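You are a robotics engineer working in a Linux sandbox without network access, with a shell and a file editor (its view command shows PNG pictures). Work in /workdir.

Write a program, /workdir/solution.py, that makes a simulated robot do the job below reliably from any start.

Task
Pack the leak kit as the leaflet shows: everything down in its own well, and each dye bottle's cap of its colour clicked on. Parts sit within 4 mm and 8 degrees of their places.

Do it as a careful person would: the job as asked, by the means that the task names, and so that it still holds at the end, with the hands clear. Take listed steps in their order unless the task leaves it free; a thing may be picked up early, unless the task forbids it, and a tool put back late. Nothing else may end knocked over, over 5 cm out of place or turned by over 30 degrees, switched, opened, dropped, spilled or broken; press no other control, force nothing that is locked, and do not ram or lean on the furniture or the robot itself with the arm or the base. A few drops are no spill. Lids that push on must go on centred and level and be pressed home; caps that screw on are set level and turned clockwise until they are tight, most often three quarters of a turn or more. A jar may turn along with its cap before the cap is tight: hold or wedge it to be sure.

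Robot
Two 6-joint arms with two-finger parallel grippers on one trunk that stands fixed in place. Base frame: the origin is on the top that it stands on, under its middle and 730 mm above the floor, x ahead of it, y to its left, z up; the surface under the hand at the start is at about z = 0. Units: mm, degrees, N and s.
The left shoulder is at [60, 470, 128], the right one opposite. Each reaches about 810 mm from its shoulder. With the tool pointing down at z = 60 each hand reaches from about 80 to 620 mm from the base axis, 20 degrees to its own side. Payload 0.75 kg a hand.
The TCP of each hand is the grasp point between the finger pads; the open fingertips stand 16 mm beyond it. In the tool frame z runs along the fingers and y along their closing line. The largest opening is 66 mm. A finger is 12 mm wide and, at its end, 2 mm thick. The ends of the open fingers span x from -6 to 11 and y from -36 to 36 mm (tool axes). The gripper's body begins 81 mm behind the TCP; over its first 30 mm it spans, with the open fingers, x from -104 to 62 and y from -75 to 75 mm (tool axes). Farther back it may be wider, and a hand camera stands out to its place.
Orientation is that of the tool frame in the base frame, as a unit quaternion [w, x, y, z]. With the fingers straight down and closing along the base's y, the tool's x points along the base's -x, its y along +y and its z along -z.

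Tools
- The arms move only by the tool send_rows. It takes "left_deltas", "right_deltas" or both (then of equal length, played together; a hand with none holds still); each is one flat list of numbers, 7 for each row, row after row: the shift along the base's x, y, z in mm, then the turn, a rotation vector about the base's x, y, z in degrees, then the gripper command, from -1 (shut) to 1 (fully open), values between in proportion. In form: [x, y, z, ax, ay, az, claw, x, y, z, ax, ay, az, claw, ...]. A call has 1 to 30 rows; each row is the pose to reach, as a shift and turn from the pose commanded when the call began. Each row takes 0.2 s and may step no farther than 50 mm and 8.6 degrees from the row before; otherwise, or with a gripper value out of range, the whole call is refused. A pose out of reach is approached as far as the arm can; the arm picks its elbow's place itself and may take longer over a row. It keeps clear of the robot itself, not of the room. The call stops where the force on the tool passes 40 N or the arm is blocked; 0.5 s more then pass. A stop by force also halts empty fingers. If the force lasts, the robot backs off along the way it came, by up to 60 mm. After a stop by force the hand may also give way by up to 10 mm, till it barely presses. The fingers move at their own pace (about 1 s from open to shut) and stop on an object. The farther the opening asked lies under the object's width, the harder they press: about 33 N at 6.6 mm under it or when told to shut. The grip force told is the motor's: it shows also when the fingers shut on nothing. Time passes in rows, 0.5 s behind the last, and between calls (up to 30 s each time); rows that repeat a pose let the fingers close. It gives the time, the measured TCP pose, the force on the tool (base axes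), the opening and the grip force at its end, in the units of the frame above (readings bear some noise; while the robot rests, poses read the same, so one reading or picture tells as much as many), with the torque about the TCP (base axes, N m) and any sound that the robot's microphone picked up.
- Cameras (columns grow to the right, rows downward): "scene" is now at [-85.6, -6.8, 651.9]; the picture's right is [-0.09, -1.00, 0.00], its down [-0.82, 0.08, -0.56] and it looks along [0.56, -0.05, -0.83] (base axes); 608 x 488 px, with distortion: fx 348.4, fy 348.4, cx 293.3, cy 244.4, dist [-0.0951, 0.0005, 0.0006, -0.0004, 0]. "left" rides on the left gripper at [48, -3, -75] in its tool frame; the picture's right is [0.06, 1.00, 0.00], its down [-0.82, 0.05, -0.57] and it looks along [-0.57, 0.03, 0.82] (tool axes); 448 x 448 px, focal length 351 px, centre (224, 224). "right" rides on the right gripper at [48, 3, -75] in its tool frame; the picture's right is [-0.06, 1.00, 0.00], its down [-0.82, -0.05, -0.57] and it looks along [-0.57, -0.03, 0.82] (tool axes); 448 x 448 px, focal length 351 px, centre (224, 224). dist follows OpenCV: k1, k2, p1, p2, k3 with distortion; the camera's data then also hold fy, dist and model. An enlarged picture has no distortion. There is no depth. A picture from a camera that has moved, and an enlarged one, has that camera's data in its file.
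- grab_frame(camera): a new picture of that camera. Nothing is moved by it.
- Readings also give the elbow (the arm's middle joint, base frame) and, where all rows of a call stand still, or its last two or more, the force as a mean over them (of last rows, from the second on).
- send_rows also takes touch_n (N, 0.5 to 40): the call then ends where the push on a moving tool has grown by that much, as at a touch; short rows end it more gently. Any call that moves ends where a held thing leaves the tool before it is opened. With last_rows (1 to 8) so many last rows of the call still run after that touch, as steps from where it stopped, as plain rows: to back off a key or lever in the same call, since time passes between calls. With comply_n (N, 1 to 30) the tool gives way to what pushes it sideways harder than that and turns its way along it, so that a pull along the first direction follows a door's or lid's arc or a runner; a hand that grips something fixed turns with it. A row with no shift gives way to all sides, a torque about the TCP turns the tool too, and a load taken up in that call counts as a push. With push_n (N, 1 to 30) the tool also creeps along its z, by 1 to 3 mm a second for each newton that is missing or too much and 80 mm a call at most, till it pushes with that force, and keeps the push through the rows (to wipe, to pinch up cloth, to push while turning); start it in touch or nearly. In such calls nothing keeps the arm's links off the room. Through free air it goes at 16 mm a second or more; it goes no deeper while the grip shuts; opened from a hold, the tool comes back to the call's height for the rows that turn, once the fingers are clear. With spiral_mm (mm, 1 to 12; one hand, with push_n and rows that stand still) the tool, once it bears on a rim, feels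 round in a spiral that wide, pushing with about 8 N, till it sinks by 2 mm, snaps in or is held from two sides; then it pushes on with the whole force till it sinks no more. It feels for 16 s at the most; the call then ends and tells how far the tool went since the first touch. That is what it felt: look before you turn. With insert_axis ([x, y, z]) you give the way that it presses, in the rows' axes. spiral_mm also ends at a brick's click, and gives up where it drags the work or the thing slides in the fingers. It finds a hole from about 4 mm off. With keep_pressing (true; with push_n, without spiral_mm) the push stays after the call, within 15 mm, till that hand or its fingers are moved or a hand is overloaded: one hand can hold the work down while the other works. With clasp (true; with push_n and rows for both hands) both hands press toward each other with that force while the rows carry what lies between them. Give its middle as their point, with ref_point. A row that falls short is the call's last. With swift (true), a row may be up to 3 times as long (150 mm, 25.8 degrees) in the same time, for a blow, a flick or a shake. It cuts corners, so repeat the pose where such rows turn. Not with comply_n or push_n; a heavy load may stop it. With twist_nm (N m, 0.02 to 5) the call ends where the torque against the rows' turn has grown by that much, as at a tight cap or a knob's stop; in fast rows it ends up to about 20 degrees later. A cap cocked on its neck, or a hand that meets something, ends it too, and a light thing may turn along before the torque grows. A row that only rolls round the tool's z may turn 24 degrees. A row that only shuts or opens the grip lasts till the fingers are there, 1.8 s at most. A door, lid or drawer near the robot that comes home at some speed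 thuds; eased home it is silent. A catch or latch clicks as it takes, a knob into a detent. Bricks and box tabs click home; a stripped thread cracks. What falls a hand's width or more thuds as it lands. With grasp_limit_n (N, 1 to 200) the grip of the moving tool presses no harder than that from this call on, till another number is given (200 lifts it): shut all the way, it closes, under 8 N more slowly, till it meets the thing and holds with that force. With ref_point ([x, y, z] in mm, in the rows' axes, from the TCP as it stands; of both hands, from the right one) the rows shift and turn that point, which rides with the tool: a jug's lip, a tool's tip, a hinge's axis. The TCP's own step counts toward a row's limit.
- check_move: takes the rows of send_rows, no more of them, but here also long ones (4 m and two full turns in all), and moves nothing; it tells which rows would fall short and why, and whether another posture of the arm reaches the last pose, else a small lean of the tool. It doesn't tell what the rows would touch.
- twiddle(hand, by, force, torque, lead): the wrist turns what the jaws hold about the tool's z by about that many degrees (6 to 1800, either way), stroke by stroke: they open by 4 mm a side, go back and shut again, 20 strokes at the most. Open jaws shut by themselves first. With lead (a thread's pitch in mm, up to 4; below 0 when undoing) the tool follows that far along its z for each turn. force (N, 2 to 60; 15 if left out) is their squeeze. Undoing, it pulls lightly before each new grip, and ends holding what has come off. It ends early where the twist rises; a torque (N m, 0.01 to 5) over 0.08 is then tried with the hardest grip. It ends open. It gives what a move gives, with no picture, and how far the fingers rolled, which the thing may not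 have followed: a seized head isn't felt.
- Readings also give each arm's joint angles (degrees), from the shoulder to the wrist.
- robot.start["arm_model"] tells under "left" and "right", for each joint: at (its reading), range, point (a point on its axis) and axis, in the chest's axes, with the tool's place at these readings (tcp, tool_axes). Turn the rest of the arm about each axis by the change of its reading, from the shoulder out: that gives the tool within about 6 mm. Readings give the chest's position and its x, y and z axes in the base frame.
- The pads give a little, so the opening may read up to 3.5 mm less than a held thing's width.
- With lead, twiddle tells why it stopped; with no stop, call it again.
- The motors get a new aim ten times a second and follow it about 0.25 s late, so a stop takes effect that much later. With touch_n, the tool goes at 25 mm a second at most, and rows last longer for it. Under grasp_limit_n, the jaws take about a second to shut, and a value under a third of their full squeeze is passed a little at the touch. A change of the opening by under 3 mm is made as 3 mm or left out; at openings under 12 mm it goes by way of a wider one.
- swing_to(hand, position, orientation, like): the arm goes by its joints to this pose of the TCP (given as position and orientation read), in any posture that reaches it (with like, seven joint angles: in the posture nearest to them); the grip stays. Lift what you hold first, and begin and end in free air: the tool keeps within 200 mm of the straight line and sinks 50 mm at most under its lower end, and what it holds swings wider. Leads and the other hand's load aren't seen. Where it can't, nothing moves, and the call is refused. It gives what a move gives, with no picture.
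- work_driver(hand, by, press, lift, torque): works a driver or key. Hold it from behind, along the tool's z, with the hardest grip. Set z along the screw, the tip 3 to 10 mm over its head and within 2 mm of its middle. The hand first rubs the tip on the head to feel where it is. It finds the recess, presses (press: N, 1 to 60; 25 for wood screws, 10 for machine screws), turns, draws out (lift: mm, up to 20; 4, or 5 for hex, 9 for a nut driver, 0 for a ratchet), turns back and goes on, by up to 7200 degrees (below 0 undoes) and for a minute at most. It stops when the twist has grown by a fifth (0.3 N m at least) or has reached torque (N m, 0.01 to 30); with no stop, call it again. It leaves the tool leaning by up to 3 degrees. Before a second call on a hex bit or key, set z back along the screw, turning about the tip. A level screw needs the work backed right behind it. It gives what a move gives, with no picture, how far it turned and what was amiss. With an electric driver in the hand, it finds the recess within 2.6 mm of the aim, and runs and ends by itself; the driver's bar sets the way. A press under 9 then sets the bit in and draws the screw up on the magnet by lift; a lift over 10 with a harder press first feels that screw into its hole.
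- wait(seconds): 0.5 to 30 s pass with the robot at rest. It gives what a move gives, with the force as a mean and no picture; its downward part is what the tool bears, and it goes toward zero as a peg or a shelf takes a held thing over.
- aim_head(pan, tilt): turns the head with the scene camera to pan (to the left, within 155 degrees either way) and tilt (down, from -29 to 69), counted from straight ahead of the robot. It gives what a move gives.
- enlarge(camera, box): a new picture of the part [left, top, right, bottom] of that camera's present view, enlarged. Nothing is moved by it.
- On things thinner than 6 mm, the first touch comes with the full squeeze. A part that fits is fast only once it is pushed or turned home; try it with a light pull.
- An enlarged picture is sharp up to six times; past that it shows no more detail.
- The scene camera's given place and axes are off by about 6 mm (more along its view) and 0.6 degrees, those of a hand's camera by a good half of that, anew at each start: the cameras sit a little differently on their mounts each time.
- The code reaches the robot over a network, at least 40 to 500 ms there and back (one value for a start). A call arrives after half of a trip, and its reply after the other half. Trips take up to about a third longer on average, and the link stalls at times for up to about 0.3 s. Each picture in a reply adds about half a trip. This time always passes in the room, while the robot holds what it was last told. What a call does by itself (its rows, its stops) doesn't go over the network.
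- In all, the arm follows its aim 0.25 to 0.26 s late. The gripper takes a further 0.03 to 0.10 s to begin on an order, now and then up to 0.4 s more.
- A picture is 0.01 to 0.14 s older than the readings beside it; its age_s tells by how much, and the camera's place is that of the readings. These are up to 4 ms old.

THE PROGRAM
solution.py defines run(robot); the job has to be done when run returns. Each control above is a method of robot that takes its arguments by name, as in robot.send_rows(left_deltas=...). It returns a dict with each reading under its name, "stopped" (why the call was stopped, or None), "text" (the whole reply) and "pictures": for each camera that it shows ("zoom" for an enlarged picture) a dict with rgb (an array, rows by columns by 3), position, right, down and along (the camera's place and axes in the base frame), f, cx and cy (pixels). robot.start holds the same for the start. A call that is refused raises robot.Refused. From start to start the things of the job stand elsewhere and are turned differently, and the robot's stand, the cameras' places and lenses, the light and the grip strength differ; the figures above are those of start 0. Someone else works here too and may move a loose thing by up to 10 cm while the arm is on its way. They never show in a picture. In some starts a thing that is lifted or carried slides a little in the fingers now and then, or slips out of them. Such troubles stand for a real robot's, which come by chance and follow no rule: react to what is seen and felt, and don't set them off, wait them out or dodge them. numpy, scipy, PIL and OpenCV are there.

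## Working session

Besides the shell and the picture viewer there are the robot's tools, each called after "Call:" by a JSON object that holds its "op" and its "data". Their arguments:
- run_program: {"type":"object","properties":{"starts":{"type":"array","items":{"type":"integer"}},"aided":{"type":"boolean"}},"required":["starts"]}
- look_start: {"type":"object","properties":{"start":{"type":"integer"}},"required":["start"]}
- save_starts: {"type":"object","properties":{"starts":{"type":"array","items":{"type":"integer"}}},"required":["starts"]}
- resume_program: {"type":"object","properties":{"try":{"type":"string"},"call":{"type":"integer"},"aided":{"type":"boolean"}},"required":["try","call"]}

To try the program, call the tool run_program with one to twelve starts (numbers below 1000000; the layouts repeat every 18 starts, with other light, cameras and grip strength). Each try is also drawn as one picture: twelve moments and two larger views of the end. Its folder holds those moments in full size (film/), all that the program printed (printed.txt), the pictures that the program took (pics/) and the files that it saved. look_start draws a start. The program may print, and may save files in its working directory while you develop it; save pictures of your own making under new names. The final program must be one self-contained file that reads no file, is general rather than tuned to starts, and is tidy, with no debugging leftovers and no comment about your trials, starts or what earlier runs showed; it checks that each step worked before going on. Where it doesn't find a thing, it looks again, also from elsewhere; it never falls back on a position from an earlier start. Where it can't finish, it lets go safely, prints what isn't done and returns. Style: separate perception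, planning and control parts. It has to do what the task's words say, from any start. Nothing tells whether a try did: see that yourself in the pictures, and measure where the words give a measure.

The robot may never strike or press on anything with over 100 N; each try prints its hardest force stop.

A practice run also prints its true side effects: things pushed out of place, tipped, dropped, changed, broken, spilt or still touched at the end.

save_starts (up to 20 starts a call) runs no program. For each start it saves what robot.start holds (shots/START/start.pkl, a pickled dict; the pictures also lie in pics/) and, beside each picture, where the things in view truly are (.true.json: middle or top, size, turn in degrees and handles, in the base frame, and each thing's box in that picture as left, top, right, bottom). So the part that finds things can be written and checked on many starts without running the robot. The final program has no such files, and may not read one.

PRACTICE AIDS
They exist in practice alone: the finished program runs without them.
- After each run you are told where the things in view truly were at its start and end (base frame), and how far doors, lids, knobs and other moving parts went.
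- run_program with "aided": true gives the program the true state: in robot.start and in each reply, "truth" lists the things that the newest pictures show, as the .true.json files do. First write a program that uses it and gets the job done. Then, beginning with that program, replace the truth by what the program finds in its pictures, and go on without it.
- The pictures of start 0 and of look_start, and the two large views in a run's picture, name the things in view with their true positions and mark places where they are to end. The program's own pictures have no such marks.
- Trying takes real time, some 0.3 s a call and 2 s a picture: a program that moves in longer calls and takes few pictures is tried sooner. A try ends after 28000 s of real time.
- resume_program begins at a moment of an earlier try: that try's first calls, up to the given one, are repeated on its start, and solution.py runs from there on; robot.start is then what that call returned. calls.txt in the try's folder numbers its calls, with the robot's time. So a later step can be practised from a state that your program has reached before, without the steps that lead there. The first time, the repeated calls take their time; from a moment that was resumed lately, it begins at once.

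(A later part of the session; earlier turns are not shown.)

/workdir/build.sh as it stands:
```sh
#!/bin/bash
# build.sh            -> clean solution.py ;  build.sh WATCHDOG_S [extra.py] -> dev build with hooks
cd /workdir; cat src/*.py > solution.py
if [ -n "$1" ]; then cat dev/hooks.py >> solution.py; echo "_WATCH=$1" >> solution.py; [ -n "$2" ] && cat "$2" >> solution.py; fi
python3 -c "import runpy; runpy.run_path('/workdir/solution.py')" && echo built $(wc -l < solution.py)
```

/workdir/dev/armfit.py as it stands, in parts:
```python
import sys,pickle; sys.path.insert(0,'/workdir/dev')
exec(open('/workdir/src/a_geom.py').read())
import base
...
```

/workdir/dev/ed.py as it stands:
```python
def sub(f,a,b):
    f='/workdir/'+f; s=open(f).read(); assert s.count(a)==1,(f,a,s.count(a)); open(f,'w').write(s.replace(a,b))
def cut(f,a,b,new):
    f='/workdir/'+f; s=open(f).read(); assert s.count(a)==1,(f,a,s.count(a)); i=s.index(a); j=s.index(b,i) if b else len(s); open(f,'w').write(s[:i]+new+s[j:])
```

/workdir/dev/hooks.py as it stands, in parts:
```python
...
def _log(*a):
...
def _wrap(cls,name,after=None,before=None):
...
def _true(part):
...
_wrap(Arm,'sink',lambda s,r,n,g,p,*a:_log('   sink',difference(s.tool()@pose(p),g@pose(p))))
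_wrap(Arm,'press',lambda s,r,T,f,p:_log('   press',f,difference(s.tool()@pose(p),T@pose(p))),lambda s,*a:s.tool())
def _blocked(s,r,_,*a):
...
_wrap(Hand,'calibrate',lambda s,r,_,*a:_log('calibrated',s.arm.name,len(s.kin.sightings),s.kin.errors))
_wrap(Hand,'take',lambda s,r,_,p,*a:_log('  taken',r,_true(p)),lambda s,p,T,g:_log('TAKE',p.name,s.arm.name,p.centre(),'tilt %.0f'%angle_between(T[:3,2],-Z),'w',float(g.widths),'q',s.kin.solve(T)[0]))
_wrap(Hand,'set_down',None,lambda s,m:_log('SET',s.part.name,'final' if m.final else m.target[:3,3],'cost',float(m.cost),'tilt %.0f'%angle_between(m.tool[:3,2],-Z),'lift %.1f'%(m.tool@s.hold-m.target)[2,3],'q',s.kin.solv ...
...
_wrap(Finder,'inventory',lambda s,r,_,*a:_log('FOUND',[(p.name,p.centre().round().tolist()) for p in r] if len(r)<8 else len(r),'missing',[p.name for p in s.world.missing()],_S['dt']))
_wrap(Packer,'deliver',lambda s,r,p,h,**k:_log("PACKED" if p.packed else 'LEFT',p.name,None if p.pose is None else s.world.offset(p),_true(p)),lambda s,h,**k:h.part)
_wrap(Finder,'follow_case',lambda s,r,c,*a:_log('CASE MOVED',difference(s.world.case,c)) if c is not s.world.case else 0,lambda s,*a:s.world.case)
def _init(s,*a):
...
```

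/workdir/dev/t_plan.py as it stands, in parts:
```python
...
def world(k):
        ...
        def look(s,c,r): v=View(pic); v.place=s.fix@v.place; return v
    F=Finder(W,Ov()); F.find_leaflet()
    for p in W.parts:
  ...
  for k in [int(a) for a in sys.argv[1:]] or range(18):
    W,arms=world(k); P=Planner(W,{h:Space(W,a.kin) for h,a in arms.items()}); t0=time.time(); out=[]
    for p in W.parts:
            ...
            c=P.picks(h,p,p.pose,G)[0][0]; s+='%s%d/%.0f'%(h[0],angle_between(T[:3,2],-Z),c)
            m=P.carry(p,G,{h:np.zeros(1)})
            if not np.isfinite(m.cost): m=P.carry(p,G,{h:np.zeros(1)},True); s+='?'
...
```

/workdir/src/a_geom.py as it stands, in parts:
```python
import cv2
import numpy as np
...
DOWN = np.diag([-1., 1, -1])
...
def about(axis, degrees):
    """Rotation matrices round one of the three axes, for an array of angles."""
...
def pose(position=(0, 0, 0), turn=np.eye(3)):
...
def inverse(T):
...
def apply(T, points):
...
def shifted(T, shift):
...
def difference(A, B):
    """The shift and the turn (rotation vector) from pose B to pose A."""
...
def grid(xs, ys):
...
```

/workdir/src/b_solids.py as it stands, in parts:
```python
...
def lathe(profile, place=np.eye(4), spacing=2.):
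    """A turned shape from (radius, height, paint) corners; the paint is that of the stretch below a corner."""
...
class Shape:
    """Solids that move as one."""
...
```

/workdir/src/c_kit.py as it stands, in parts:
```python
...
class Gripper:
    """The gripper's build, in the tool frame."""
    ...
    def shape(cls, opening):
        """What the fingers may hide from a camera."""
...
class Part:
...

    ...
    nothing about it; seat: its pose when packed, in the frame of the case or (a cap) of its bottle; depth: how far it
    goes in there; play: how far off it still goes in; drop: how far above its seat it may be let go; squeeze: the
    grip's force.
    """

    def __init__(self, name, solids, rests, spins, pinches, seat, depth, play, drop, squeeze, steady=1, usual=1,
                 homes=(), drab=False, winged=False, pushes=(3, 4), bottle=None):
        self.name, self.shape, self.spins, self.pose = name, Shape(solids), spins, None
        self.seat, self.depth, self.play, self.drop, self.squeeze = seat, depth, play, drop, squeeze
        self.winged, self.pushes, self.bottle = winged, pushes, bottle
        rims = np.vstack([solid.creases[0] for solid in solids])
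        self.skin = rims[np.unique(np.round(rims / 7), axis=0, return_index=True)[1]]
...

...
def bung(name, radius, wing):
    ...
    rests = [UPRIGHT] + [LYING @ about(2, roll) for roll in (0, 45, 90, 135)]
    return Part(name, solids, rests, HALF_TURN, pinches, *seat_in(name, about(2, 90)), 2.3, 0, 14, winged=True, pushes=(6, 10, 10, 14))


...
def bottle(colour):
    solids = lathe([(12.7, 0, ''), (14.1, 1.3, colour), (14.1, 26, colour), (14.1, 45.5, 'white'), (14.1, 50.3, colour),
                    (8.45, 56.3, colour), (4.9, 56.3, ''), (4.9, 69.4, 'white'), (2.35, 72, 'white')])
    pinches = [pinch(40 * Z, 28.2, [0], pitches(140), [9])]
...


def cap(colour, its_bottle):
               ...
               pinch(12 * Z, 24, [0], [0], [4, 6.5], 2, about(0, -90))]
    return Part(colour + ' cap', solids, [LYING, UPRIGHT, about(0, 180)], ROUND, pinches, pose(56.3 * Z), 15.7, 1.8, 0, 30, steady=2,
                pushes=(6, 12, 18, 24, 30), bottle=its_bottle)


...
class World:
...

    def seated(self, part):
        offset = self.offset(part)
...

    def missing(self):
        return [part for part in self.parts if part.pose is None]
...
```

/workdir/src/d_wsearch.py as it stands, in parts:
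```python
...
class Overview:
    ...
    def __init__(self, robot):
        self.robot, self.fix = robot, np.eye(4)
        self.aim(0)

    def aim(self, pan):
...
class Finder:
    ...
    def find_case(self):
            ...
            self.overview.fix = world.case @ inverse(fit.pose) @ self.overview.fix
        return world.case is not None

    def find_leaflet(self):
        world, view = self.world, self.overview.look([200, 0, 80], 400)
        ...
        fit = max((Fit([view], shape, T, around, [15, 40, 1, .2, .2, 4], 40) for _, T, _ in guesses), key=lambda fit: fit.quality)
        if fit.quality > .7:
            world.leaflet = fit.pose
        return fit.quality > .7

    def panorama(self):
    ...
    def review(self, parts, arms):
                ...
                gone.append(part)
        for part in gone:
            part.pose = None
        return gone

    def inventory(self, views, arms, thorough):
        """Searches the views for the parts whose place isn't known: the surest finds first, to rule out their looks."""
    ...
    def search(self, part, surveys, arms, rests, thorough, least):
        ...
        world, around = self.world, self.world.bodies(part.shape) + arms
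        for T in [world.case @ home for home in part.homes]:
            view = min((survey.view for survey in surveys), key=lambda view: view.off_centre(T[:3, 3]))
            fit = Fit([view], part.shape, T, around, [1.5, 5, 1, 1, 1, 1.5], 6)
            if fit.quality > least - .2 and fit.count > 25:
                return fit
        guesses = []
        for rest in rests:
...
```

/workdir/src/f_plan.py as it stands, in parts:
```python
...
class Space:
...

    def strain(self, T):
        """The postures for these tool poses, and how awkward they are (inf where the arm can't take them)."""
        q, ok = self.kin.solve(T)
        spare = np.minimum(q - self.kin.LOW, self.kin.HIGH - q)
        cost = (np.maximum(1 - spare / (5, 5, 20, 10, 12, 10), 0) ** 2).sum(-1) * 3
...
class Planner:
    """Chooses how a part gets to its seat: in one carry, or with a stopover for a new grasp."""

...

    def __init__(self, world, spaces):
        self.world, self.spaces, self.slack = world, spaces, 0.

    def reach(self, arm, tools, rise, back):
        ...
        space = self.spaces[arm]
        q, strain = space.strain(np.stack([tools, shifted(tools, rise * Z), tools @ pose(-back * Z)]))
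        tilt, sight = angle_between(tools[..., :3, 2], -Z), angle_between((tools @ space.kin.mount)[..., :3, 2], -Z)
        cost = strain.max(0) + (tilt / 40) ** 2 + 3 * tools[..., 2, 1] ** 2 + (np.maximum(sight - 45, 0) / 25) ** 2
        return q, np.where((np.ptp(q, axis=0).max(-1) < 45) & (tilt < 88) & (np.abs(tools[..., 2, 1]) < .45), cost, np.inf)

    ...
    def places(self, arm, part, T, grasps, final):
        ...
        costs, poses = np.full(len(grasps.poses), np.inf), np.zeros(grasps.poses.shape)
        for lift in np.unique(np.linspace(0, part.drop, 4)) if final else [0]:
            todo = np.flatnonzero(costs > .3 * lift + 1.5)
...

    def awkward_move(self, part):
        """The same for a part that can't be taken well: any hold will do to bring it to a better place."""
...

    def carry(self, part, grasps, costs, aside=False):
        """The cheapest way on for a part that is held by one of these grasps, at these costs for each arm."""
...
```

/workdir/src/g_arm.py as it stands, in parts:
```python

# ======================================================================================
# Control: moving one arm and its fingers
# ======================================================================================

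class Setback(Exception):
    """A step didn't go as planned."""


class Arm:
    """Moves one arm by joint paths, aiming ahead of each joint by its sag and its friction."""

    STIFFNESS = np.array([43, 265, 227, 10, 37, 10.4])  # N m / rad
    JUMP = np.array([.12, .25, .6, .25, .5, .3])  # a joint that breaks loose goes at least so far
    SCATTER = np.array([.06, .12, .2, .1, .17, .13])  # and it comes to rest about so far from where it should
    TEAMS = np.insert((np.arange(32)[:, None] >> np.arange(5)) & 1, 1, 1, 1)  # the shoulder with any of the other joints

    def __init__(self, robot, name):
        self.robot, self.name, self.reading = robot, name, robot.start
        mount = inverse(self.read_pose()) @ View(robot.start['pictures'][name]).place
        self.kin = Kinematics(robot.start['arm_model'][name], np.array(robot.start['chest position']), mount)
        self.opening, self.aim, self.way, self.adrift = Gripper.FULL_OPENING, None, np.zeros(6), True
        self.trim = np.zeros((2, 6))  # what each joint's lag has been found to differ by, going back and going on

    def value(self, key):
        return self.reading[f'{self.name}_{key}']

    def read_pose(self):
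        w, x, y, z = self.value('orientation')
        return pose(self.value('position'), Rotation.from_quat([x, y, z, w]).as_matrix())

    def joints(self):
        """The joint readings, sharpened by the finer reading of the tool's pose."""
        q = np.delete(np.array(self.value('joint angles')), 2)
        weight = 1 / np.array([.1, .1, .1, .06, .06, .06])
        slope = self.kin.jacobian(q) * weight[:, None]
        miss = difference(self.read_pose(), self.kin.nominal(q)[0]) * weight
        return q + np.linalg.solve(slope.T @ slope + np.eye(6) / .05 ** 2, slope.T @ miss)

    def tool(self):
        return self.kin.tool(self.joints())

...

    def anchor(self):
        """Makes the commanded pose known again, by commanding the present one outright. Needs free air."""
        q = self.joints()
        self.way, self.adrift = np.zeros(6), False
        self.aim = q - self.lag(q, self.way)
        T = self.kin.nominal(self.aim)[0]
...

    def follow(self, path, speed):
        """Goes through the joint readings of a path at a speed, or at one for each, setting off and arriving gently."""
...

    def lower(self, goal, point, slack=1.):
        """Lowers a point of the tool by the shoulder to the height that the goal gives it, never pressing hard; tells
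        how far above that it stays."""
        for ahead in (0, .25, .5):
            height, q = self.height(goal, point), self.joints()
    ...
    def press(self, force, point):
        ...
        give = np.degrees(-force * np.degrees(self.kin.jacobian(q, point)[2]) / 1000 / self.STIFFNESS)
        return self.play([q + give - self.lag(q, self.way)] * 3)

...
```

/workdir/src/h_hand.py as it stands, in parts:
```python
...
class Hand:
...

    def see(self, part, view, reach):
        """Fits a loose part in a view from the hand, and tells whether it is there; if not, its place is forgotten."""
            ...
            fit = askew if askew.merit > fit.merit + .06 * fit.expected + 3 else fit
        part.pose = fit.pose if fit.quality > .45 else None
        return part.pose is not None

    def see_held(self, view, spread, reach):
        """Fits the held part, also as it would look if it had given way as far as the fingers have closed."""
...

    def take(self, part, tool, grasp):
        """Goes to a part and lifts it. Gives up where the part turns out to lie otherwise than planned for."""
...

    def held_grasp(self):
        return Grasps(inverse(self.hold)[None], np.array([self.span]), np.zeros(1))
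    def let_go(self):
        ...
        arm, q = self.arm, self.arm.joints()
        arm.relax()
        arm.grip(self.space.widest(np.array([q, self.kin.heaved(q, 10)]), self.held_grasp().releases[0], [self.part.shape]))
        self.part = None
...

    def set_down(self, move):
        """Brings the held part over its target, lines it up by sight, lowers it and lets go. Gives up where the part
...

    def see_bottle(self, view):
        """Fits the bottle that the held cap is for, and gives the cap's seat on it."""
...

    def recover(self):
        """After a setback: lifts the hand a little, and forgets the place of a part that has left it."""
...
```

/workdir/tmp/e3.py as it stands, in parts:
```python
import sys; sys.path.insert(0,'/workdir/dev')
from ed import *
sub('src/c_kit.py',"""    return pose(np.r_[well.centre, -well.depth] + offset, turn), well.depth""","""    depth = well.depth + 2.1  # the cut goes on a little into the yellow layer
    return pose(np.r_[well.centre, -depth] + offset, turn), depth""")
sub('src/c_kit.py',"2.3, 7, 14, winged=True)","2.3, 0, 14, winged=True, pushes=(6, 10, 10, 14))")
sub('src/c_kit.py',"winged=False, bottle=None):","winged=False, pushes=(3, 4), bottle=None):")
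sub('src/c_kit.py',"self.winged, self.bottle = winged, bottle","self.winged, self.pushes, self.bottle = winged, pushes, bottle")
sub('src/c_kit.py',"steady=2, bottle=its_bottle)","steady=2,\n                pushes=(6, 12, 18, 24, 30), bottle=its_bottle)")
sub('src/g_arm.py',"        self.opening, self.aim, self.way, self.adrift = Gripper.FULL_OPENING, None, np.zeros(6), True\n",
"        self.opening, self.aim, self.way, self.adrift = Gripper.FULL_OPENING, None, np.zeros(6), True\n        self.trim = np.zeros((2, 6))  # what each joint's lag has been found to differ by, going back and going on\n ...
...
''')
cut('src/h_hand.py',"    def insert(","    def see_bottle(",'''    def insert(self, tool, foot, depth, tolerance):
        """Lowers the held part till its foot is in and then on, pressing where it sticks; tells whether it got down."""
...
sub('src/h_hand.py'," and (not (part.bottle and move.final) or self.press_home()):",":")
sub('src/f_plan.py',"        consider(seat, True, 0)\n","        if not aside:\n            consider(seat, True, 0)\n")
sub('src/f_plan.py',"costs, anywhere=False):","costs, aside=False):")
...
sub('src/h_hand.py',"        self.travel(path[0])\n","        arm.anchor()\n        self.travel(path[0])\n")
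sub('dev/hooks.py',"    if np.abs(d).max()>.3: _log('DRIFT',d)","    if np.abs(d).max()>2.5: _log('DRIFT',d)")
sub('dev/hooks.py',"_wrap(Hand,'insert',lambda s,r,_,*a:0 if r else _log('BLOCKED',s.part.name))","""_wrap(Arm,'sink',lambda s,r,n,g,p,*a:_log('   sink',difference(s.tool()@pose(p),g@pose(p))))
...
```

```bash
cd /workdir && cat > dev/e1.py <<'E'
import sys; sys.path.insert(0,'/workdir/dev')
from ed import *
K='src/c_kit.py'
sub(K,"""    solids = lathe([(12.7, 0, ''), (14.1, 1.3, colour), (14.1, 26, colour), (14.1, 45.5, 'white'), (14.1, 50.3, colour),
                    (8.45, 56.3, colour), (4.9, 56.3, ''), (4.9, 69.4, 'white'), (2.35, 72, 'white')])""",
"""    solids = lathe([(12.7, 0, ''), (14.2, 1.6, colour), (14.2, 26, colour), (14.2, 46.3, 'white'), (14.2, 51, colour),
                    (8.3, 57.4, colour), (4.95, 57.4, ''), (4.95, 70.5, 'white'), (2.6, 72.3, 'white')])""")
sub(K,"pose(56.3 * Z), 15.7, 1.8, 0, 30, steady=2,\n                pushes=(6, 12, 18, 24, 30), bottle=its_bottle)","pose(57.4 * Z), 15, 1.8, 0, 30, steady=2,\n                bottle=its_bottle)")
sub(K,", winged=True, pushes=(6, 10, 10, 14))",", winged=True)")
sub(K,"""    goes in there; play: how far off it still goes in; drop: how far above its seat it may be let go; squeeze: the
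    grip's force.""","""    goes in there; play: how far off it still goes in; drop: how far above its seat it may be let go, which is nothing
    for a tight fit; squeeze: the grip's force; homes: where it is kept; drab: whether its colours are common ones.""")
sub(K,"winged=False, pushes=(3, 4), bottle=None):","winged=False, bottle=None):")
sub(K,"        self.winged, self.pushes, self.bottle = winged, pushes, bottle\n","        self.winged, self.bottle, self.tight, self.clicked = winged, bottle, not drop, False\n")
cut(K,"    def seated(self, part):","    def missing(self):",'''    def near_seat(self, part, sideways, height, angle):
        offset = self.offset(part)
        return np.linalg.norm(offset[:2]) < sideways and offset[2] < height and np.linalg.norm(offset[3:]) < angle

    def seated(self, part):
        return self.near_seat(part, 3, 2.7, 6) and (part.bottle is None or part.clicked)

    def lodged(self, part):
        """Whether a tight part is so far in that it had better be pressed on than pulled out."""
        return part.tight and self.near_seat(part, 5, part.depth - 6, 25)

''')
P='src/f_plan.py'
sub(P,"    def strain(self, T):","    def strain(self, T, leeway=0.):")
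sub(P,"        q, ok = self.kin.solve(T)\n        spare","        q, ok = self.kin.solve(T, leeway)\n        spare")
sub(P,'''    """Chooses how a part gets to its seat: in one carry, or with a stopover for a new grasp."""''','''    """Chooses how a part gets to its seat: in one carry, or with a stopover for a new grasp. With slack (mm) it makes
    do with less room, with joints nearer their ends, and with letting go higher up."""''')
sub(P,"""    def __init__(self, world, spaces):
        self.world, self.spaces, self.slack = world, spaces, 0.""","""    def __init__(self, world, spaces, slack=0.):
        self.world, self.spaces, self.slack = world, spaces, slack""")
sub(P,"tools @ pose(-back * Z)]))","tools @ pose(-back * Z)]), self.slack / 2)")
sub(P,"        return q, np.where((np.ptp(q, axis=0).max(-1) < 45) & (tilt < 88) & (np.abs(tools[..., 2, 1]) < .45), cost, np.inf)",
"        level = np.abs(tools[..., 2, 1]) < .45 + self.slack / 20\n        return q, np.where((np.ptp(q, axis=0).max(-1) < 45) & (tilt < 88) & level, cost, np.inf)")
sub(P,"np.unique(np.linspace(0, part.drop, 4)) if final else [0]:","np.unique(np.linspace(0, part.drop * (1 + self.slack / 3) if final else 2 * self.slack, 4)):")
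cut(P,"    def awkward_move(self, part):","    def carry(self",'''    def any_move(self, part, grasps):
        """The same with no thought of what comes next: to press a part on, or to get it out of an awkward place."""
        taken = {arm: self.picks(arm, part, part.pose, grasps) for arm in self.spaces}
        arm = min(taken, key=lambda arm: (taken[arm][0] + grasps.costs).min())
        k = (taken[arm][0] + grasps.costs).argmin()
        return (arm, taken[arm][1][k], grasps[k]) if np.isfinite(taken[arm][0][k]) else None

''')
A='src/g_arm.py'
sub(A,"        self.trim = np.zeros((2, 6))","        self.clicks, self.trim = 0, np.zeros((2, 6))")
sub(A,"self.clicks, self.trim = 0, np.zeros((2, 6))  # what each joint's lag has been found to differ by, going back and going on",
"self.trim = np.zeros((2, 6))  # what each joint's lag has been found to differ by, going back and going on\n        self.clicks = 0")
sub(A,"    def anchor(self):",'''    def command(self, control, **arguments):
        try:
            self.reading = getattr(self.robot, control)(**arguments)
        except self.robot.Refused as refusal:
            raise Setback(f'refused: {refusal}') from None
        self.clicks += 'click' in self.reading['text']
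        if self.reading['stopped']:
            self.aim, self.way, self.adrift = self.joints(), np.zeros(6), True
            raise Setback(self.reading['stopped'])

    def anchor(self):''')
cut(A,"        self.way, self.adrift = np.zeros(6), False\n","    def follow(self",'''        aim = q - self.lag(q, np.zeros(6))
        T = self.kin.nominal(aim)[0]
        x, y, z, w = Rotation.from_matrix(T[:3, :3]).as_quat().tolist()
        self.command('swing_to', hand=self.name, position=T[:3, 3].tolist(), orientation=[w, x, y, z], like=np.insert(q, 2, 0).tolist())
        self.aim, self.way, self.adrift = aim, np.zeros(6), False

    def play(self, aims, **options):
        """Sends one row for each aim, and more where aims lie too far apart."""
        rows = [self.aim]
        for aim in aims:
            step = difference(self.kin.nominal(aim)[0], self.kin.nominal(rows[-1])[0])
            parts = int(max(np.linalg.norm(step[:3]) / 47, np.linalg.norm(step[3:]) / 8.2)) + 1
            rows += list(np.linspace(rows[-1], aim, parts + 1)[1:])
        rows = np.array(rows[1:])
        while len(rows):
            deltas = difference(self.kin.nominal(rows[:30])[0], self.kin.nominal(self.aim)[0])
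            count = int(np.argmax(np.r_[np.linalg.norm(deltas[:, 3:], axis=1), 180] > 165))
            flat = np.c_[deltas[:count], np.full(count, 2 * self.opening / Gripper.FULL_OPENING - 1)].ravel().tolist()
            self.command('send_rows', **{self.name + '_deltas': flat}, **options)
            self.aim, rows = rows[count - 1], rows[count:]

''')
sub(A,"for ahead in (0, .25, .5):","for ahead in (-.1, .1, .4):")
sub(A,"    def lower(self, goal, point, slack=1.):","    def lower(self, goal, point, slack=1.2):")
sub(A,"""        force (N); returns the reply's text.\"\"\"""","""        force (N).\"\"\"""")
sub(A,"        return self.play([q + give - self.lag(q, self.way)] * 3)","        self.play([q + give - self.lag(q, self.way)] * 3)")
H='src/h_hand.py'
cut(H,"    def take(self, part, tool, grasp):","    def held_grasp(self):",'''    def grasp(self, part, tool, grasp):
        """Goes to a part and closes the fingers on it. Gives up where the part turns out to lie otherwise than planned
        for, or to be packed already."""
        arm, world, grip, planned = self.arm, self.world, inverse(part.pose) @ tool, tool
        path = self.kin.solve(np.array([tool @ pose(-Planner.BACK * Z), tool @ pose(-22 * Z), shifted(tool, self.HOVER * Z), tool]))[0]
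        arm.opening = self.space.widest(path, grasp.openings, [part.shape])
        arm.anchor()
        self.travel(path[0])
        for reach in (7, 3):
            before = part.pose
            if not self.see(part, self.register(part.centre()) if world.level(part.centre()[:2]) > MAT_TOP else arm.look(), reach):
                raise Setback('it is not where it was')
            part.pose, part.packed = part.nearest(part.pose, before), world.seated(part)
            tool = part.pose @ grip
            change = difference(tool, planned)
            if part.packed or np.linalg.norm(change[:3]) > 7 or np.linalg.norm(change[3:]) > 12:
                return False
            arm.glide(tool @ pose(-22 * Z) if reach > 3 else self.kin.tool(self.kin.heaved(self.kin.solve(tool)[0], self.HOVER)))
        arm.line_up(tool, Gripper.TIP, np.array([.8, .8, .8, 1.5, 1.5, 1.5]), 4)
        if arm.lower(tool, Gripper.TIP) > 2.5:
            raise Setback('the fingers are blocked')
        arm.grip(0, part.squeeze)
        if abs(arm.width() - grasp.widths) > 9:
            arm.grip(grasp.openings)
            raise Setback('the fingers did not close on it')
        self.part, self.span, self.origin, self.hold = part, float(grasp.widths), part.pose, inverse(arm.tool()) @ part.pose
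        self.hold[1, 3] = inverse(grip)[1, 3]
        return True

    def lift(self):
        self.arm.heave(16)
        self.check_hold(self.arm.look())

''')
cut(H,"    def set_down(self, move):","    def see_bottle(self",'''    def tolerance(self, play):
        """How far each shift and turn of the held part may be off, where it has so much play."""
        return np.array([play / 3, play / 3, .5, 1.2, 1.2, min(1.5, np.degrees(play / 3 / self.part.shape.reach))])

    def set_down(self, move):
        """Brings the held part over its target, lines it up by sight, lowers it and lets go. Gives up where the part
        has shifted in the fingers too far for this move."""
        arm, part, planned = self.arm, self.part, self.hold
        end = move.tool @ planned
        lift = (end - move.target)[2, 3]
        depth, play = max(part.depth * move.final - lift, 0), part.play if move.final else 3.5
        self.travel(self.kin.heaved(self.kin.solve(shifted(move.tool, depth * Z))[0], self.HOVER))
        for offset in self.OFFSETS:
            for _ in range(3):
                view = self.register(end[:3, 3])
                self.check_hold(view)
                if part.bottle and move.final:
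                    end = self.see_bottle(view)
                tool, foot = shifted(part.nearest(end, part.pose), play * offset) @ inverse(self.hold), self.hold[:3, 3]
                change = difference(tool, move.tool)
                if np.linalg.norm(change[:3]) > 6 or np.linalg.norm(change[3:]) > 8:
                    return False
                entry = shifted(tool, max(depth - 1.5, 0) * Z)
                if not arm.line_up(entry, foot, self.tolerance(play)):
                    break
            if self.insert(tool, depth):
                part.pose = shifted(part.nearest(end, part.pose), -lift * Z)
                self.let_go()
                return True
            arm.heave(max(self.HOVER - arm.height(entry, foot), 3))
        raise Setback('it does not go in')

    def insert(self, tool, depth):
        """Lowers the held part till its foot is in, and then on; tells whether it got down or at least well in."""
        arm, goal, first = self.arm, (tool @ self.hold)[2, 3], max(depth - 5, 0)
        if arm.lower(shifted(tool, first * Z), self.hold[:3, 3], 2 if first else 1.2) > 2.5:
            return False
        if first:
            self.drive_home(tool)
        self.check_hold(arm.look())
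        return self.part.clicked or self.part.pose[2, 3] - goal < max(depth - 8, 2.5)

    def drive_home(self, tool):
        """Takes the held part straight down, pressing ever harder where it sticks, but the less the more the tool leans."""
        arm, part, foot, clicks = self.arm, self.part, self.hold[:3, 3], self.arm.clicks
        height = max(arm.height(tool, foot), 1)
        for level in np.linspace(height, 0, int(height / 8) + 2)[1:]:
            if arm.sink(shifted(tool, level * Z), foot, self.tolerance(part.play) + .5) > 3:
                break
        for force in (6, 10, 14, 18, 22, 26, 30) if part.tight else (3, 4):
            home = arm.clicks > clicks if part.bottle else arm.height(tool, foot) < 1
            if home or force * np.linalg.norm(tool[:2, 2]) > 10 or np.linalg.norm(arm.value('contact_force')) > 34:
                break
            arm.press(force, foot)
        part.clicked = part.bottle is not None and arm.clicks > clicks
        arm.relax()

    def press_on(self):
        """Presses home a part that has been gripped where it sticks, and lets go."""
        part, seat = self.part, self.world.seat(self.part)
        self.check_hold(self.register(part.centre()))
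        self.drive_home(part.nearest(seat, part.pose) @ inverse(self.hold))
        part.pose = part.nearest(seat, part.pose)
        self.let_go()

    def judge(self, part):
        """Looks how a part lies that has just been let go."""
        part.packed = self.see(part, self.register(part.centre()), 4) and self.world.seated(part)

''')
sub(H,"        arm.relax()\n        arm.grip(self.space.widest","        arm.relax()\n        arm.grip(self.space.widest")
cut(H,"    def recover(self):",None,'''    def abandon(self):
        """Lowers the held part till it meets something, and lets go."""
        arm = self.arm
        for _ in range(12):
            if arm.lower(shifted(arm.tool(), -20 * Z), Gripper.TIP, 4) > 4:
                break
        self.part.pose = arm.tool() @ self.hold
        self.let_go()

    def recover(self):
        """After a setback: forgets the place of a part that has left the fingers, lets go of one that sticks in its
        seat, and frees the hand."""
        arm, part = self.arm, self.part
        if part:
            part.pose = arm.tool() @ self.hold
            if arm.width() < 3:
                self.world.lose(part)
                self.part = None
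            elif self.world.lodged(part):
                self.let_go()
        if arm.adrift:
            arm.heave(12)
            arm.anchor()
''')
sub(H,"        part.pose = fit.pose if fit.quality > .45 else None\n        return part.pose is not None","        part.pose = fit.pose\n        if fit.quality < .45:\n            self.world.lose(part)\n        return part.pose is not None")
sub(H,"    def see(self, part, view, reach):",'''    def scout(self):
        """Yields views from high above this arm's side of the table."""
        bearings, outs = grid(-self.kin.side * np.array([-10, 25, 55]), [470, 290]).reshape(-1, 2).T
        places = self.kin.shoulder * (1, 1, 0) + about(2, bearings)[..., 0] * outs[:, None] + 170 * Z
        q, strain = self.space.strain(pose(places, about(2, bearings) @ about(1, 15) @ DOWN))
        for posture in q[np.isfinite(strain) & (self.space.gaps(q, Gripper.FULL_OPENING) > 20)]:
            self.travel(posture)
            yield self.arm.look()

    def see(self, part, view, reach):''')
sub(K,"    def missing(self):",'''    def lose(self, part):
        part.last, part.pose, part.packed, part.clicked = part.pose, None, False, False

    def missing(self):''')
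sub(K,"self.name, self.shape, self.spins, self.pose = name, Shape(solids), spins, None","self.name, self.shape, self.spins, self.pose, self.last = name, Shape(solids), spins, None, None")
W='src/d_wsearch.py'
sub(W,"""        for part in gone:
            part.pose = None
        return gone""","""        for part in gone:
            self.world.lose(part)
        return gone""")
sub(W,"""        for T in [world.case @ home for home in part.homes]:
            view = min((survey.view for survey in surveys), key=lambda view: view.off_centre(T[:3, 3]))
            fit = Fit([view], part.shape, T, around, [1.5, 5, 1, 1, 1, 1.5], 6)
            if fit.quality > least - .2 and fit.count > 25:
                return fit
""","""        hunches = [(world.case @ home, [1.5, 5, 1, 1, 1, 1.5], least - .2) for home in part.homes]
        if part.last is not None:
            seats = [world.seat(part)] if part.bottle is None or part.bottle.pose is not None else []
            hunches += [(T, [3, 3, 4, 4, 4, 6], max(least, .6)) for T in seats + [part.last]]
        for T, spread, enough in hunches:
            view = min((survey.view for survey in surveys), key=lambda view: view.off_centre(T[:3, 3]))
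            fit = Fit([view], part.shape, T, around, spread, 6)
            if fit.quality > enough and fit.count > 25:
                return fit
""")
sub(W,"    def find_leaflet(self):","    def find_leaflet(self, least):")
sub(W,"""        if fit.quality > .7:
            world.leaflet = fit.pose
        return fit.quality > .7
""","""        if fit.quality > least:
            world.leaflet = fit.pose
        return fit.quality > least

    def find_workplace(self):
        \"\"\"Finds the case and the leaflet, turning the head if need be.\"\"\"
        for pan, least in ((0, .7), (-20, .7), (20, .7), (0, .5)):
            self.overview.aim(pan)
            if self.find_case() and self.find_leaflet(least):
                return True
        return False
""")
sub(W,"""        self.robot, self.fix = robot, np.eye(4)
        self.aim(0)
""","""        self.robot, self.fix, self.whole = robot, np.eye(4), None
""")
sub(W,"        return world.case is not None\n","        return fit.quality > .6\n")
open('/workdir/src/i_job.py','w').write('''

# ======================================================================================
# The job: the leaflet's steps, with a check after each part and a way back from setbacks
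# ======================================================================================

class Packer:
    def __init__(self, robot):
        self.world = World()
        self.hands = {name: Hand(robot, name, self.world) for name in ('left', 'right')}
        self.finder = Finder(self.world, Overview(robot))
        spaces = {name: hand.space for name, hand in self.hands.items()}
        self.planner, self.lenient = Planner(self.world, spaces), Planner(self.world, spaces, 2.)

    def attempt(self, step, *arguments, tries=1):
        """Runs a step; after a setback, brings the hands to order. Tells whether the step ran through."""
        for _ in range(tries):
            try:
                step(*arguments)
                return True
            except Setback as setback:
                print('setback:', setback)
            for hand in 2 * list(self.hands.values()):
                with suppress(Setback):
                    hand.recover()
        return False

    def arms(self):
        return [body for hand in self.hands.values() for body in hand.outline()]

    def holder(self):
        return next((hand for hand in self.hands.values() if hand.part), None)

    def use(self, name):
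        """The hand of this name, the other one being out of its way."""
        for other, hand in self.hands.items():
            if other != name:
                hand.park()
        return self.hands[name]

    def park(self):
        for hand in self.hands.values():
            hand.park()

    def prepare(self):
        """Finds everything, and calibrates the arms."""
        for hand in self.hands.values():
            if not hand.kin.sightings:
                hand.swing_out()
        if self.world.leaflet is None and not self.finder.find_workplace():
            raise Setback('the case or the leaflet is not found')
        self.survey(False)
        for name in self.hands:
            if not self.use(name).calibrate():
                raise Setback(f'the {name} hand does not see the case')

    def survey(self, thorough):
        for part in self.finder.inventory(self.finder.panorama(), self.arms(), thorough):
            self.finder.inspect(part, self.arms())

    def locate(self, part):
        """Checks that the loose parts still lie where they did, and looks for those that don't: from the head, and
        for the part that is wanted now also from the hands."""
        self.finder.review([other for other in self.world.parts if other.pose is not None and not other.packed], self.arms())
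        if self.world.missing():
            self.park()
            self.survey(True)
        for name in self.hands:
            for view in self.use(name).scout() if part.pose is None else ():
                self.finder.inventory([view], self.arms(), True)
                if part.pose is not None:
                    break
        if part.pose is None:
            raise Setback(f'the {part.name} is not found')

    def advance(self, part):
        """Takes a part one move nearer to being packed."""
        self.locate(part)
        for _ in range(3):
            lodged = self.world.lodged(part)
            first = (self.lenient.any_move(part, part.grasps) if lodged else self.planner.first_move(part)
                     or self.lenient.first_move(part) or self.lenient.any_move(part, part.skewed_grasps()))
            if first is None:
                raise Setback(f'no hand can take the {part.name}')
            hand = self.use(first[0])
            if hand.grasp(part, *first[1:]):
                if self.world.lodged(part):
                    hand.press_on()
                    return hand.judge(part)
                hand.lift()
                return self.deliver(hand)
            if part.packed:
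                return None
        raise Setback(f'the pose of the {part.name} is in doubt')

    def deliver(self, hand, aside=False):
        """Carries the held part to its seat or to a stopover, and looks how it lies there."""
        part, costs = hand.part, {hand.arm.name: np.zeros(1)}
        for _ in range(4):
            move = self.lenient.carry(part, hand.held_grasp(), costs, aside)
            if move.arm is None:
                move = self.lenient.carry(part, hand.held_grasp(), costs, True)
            if hand.put_back() if move.arm is None else hand.set_down(move):
                return hand.judge(part)
        raise Setback(f'the {part.name} keeps shifting in the fingers')

    def free_hands(self):
        """Sets down what a hand still holds after a setback."""
        for step in (lambda hand: self.deliver(hand, aside=True), Hand.put_back, Hand.abandon, Hand.let_go):
            if self.holder():
                self.attempt(step, self.holder())

    def pack(self, part):
        for _ in range(7):
            if not part.packed and (part.bottle is None or part.bottle.packed):
                self.attempt(self.advance, part)
                self.free_hands()

    def check(self):
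        """Looks over the packed parts with the hands clear, and takes those that seem amiss as not packed."""
        self.park()
        self.finder.audit(self.arms())


def run(robot):
    packer = Packer(robot)
    parts = packer.world.parts
    if packer.attempt(packer.prepare, tries=2):
        for _ in range(3):
            for part in parts:
                packer.pack(part)
            done = [part.packed for part in parts]
            if packer.attempt(packer.check, tries=3) and all(part.packed for part in parts) or not any(done):
                break
    left = [part.name for part in parts if not part.packed]
    print('Not packed: ' + ', '.join(left) if left else 'The kit is packed.')
''')
sub(W,"    def inventory(self, views",'''    def audit(self, arms):
        """Takes those parts as not packed that plainly show out of their seats."""
        world = self.world
        views = [self.overview.look(centre, 100) for centre in apply(world.case, [(0, y, 10) for y in (-100, 0, 100)])]
        self.follow_case(self.overview.look(world.case[:3, 3], 235), arms)
        for part in [part for part in world.parts if part.packed]:
            view = min(views, key=lambda view: view.off_centre(part.centre()))
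            fit = Fit([view], part.shape, part.pose, world.bodies(part.shape) + arms, [2, 2, 2, 3, 3, 4], 5)
            if fit.expected > 30:
                seen, part.pose = part.pose, fit.pose
                part.packed, part.pose = fit.quality > .4 and world.near_seat(part, 4, 4, 8), seen

    def inventory(self, views''')
sub('src/a_geom.py',"import cv2","from contextlib import suppress\n\nimport cv2")
D='dev/hooks.py'
sub(D,"_wrap(Hand,'take',lambda s,r,_,p,*a:_log('  taken',r,_true(p))","_wrap(Hand,'grasp',lambda s,r,_,p,*a:_log('  taken',r,_true(p))")
cut(D,"_wrap(Packer,'deliver'","_wrap(Finder,'follow_case'","""_wrap(Hand,'judge',lambda s,r,_,p:_log("PACKED" if p.packed else 'LEFT',p.name,None if p.pose is None else s.world.offset(p),_true(p)))
_wrap(Hand,'press_on',None,lambda s:_log('PRESS ON',s.part.name))
_wrap(Finder,'audit',lambda s,r,pre,*a:_log('AUDIT',[p.name for p in pre if not p.packed]),lambda s,*a:[p for p in s.world.parts if p.packed])
""")
sub(D,"T@pose(p))),lambda s,*a:s.tool())","T@pose(p)),'F',np.array(s.value('contact_force'))),lambda s,*a:s.tool())")
E
python3 dev/e1.py && head -20 src/a_geom.py && sed -i 's/F.find_leaflet()/F.find_leaflet(.7)/; s/f=P.awkward_move(p); s+=.~./f=L.first_move(p) or L.any_move(p,p.skewed_grasps()); s+="~"/; s/t0=time.time(); out=\[\]/t0=time.time(); out=[]; L=Planner(W,P.spaces,2.)/; s/m=P.carry/m=L.carry/g' dev/t_plan.py && cat dev/x1.py dev/x2.py | head -30
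```

```text
from contextlib import suppress

import cv2
import numpy as np
from scipy.sparse.csgraph import dijkstra
from scipy.spatial.transform import Rotation

# ======================================================================================
# Geometry: poses are 4 x 4 matrices, lengths mm, angles degrees
# ======================================================================================

X, Y, Z = np.eye(3)
DOWN = np.diag([-1., 1, -1])


def rot(vector):
    return Rotation.from_rotvec(np.radians(np.asarray(vector, float))).as_matrix()


def about(axis, degrees):
def _main(robot):
    P=Packer(robot); print(P.prepare())
    for p in P.world.parts[:7]: P.pack(p)
    for h in P.hands.values(): h.park()
def _main(robot):
    W=World(); H=Hand(robot,'right',W); H.swing_out(); arm=H.arm; out=[]
    def rec(tag): out.append(dict(tag=tag,a=arm.aim.copy(),q=arm.joints(),f=np.r_[arm.value('contact_force'),arm.value('torque')],t=arm.reading['time_s']))
    q=arm.kin.solve(pose([600,-330,200],about(2,20)@about(1,-15)@DOWN))[0]
    arm.follow([q-[0,3,0,0,0,0]+0,q]); rec('a')
    arm.follow([q+1.],30); rec('a')
    step=np.array([.06,.12,.08,.08,.08,.08])
    for k in range(14): arm.play([arm.aim+step]); rec('a')
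    for k in range(3): arm.play([arm.aim]); rec('a')
    for k in range(32): arm.play([arm.aim-step]); rec('a')
    arm.reading=robot.wait(seconds=5.); rec('a')
    for k in range(30): arm.play([arm.aim+step]); rec('a')
    rnd=np.random.default_rng(1)
    for k in range(16): arm.play([arm.aim+step*5]); rec('b')
    for k in range(16): arm.play([arm.aim-step*5]); rec('b')
    for k in range(10): arm.play(np.linspace(arm.aim,arm.aim+step*10,7)[1:]); rec('c')
    for k in range(10): arm.play(np.linspace(arm.aim,arm.aim-step*10,7)[1:]); rec('c')
    pickle.dump(out,open('probe.pkl','wb')); print(arm.reading['text'][:900])
```

```bash
cd /workdir && python3 - <<'E'
import sys; sys.path.insert(0,'/workdir/dev')
from ed import *
sub('src/c_kit.py',"part.last, part.pose, part.packed, part.clicked = part.pose, None, False, False","part.last, part.pose, part.packed = part.pose, None, False")
sub('src/h_hand.py',"part.clicked = part.bottle is not None and arm.clicks > clicks","part.clicked |= part.bottle is not None and arm.clicks > clicks")
sub('src/h_hand.py',"        self.arm.heave(16)\n","        self.part.clicked = False\n        self.arm.heave(16)\n")
E
cat > dev/x1.py <<'E'
def _main(robot):
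    P=Packer(robot); P.attempt(P.prepare)
    for k in (10,13,11,14,12,15): P.pack(P.world.parts[k])
    P.attempt(P.check)
E
cat > dev/lg.sh <<'E'
#!/bin/bash
# lg.sh RUN [from] [to] : headline log ; lg.sh RUN from to all : all lines
f=/workdir/runs/$1/log.txt
if [ -n "$4" ]; then awk -v a=${2:-0} -v b=${3:-99999} '$1>=a && $1<=b' $f | cut -c1-${W:-130}
else awk -v a=${2:-0} -v b=${3:-99999} '$1>=a && $1<=b' $f | grep -vE '^\s*[0-9]+ #[0-9]+ +(fit|case|held|line|lower|sink|grip|press|taken|calibrated|route [0-9]) ' | sed 's/ q \[.*//; s/  */ /g' | cut -c1-${W:-130}; fi
E
chmod +x dev/lg.sh; ./build.sh 1700 dev/x1.py; python3 dev/fake.py 0 2>&1 | tail -5
```

```text
built 2266
setback: it is not where it was
setback: it is not where it was
setback: it is not where it was
too many setbacks
calls 102
```

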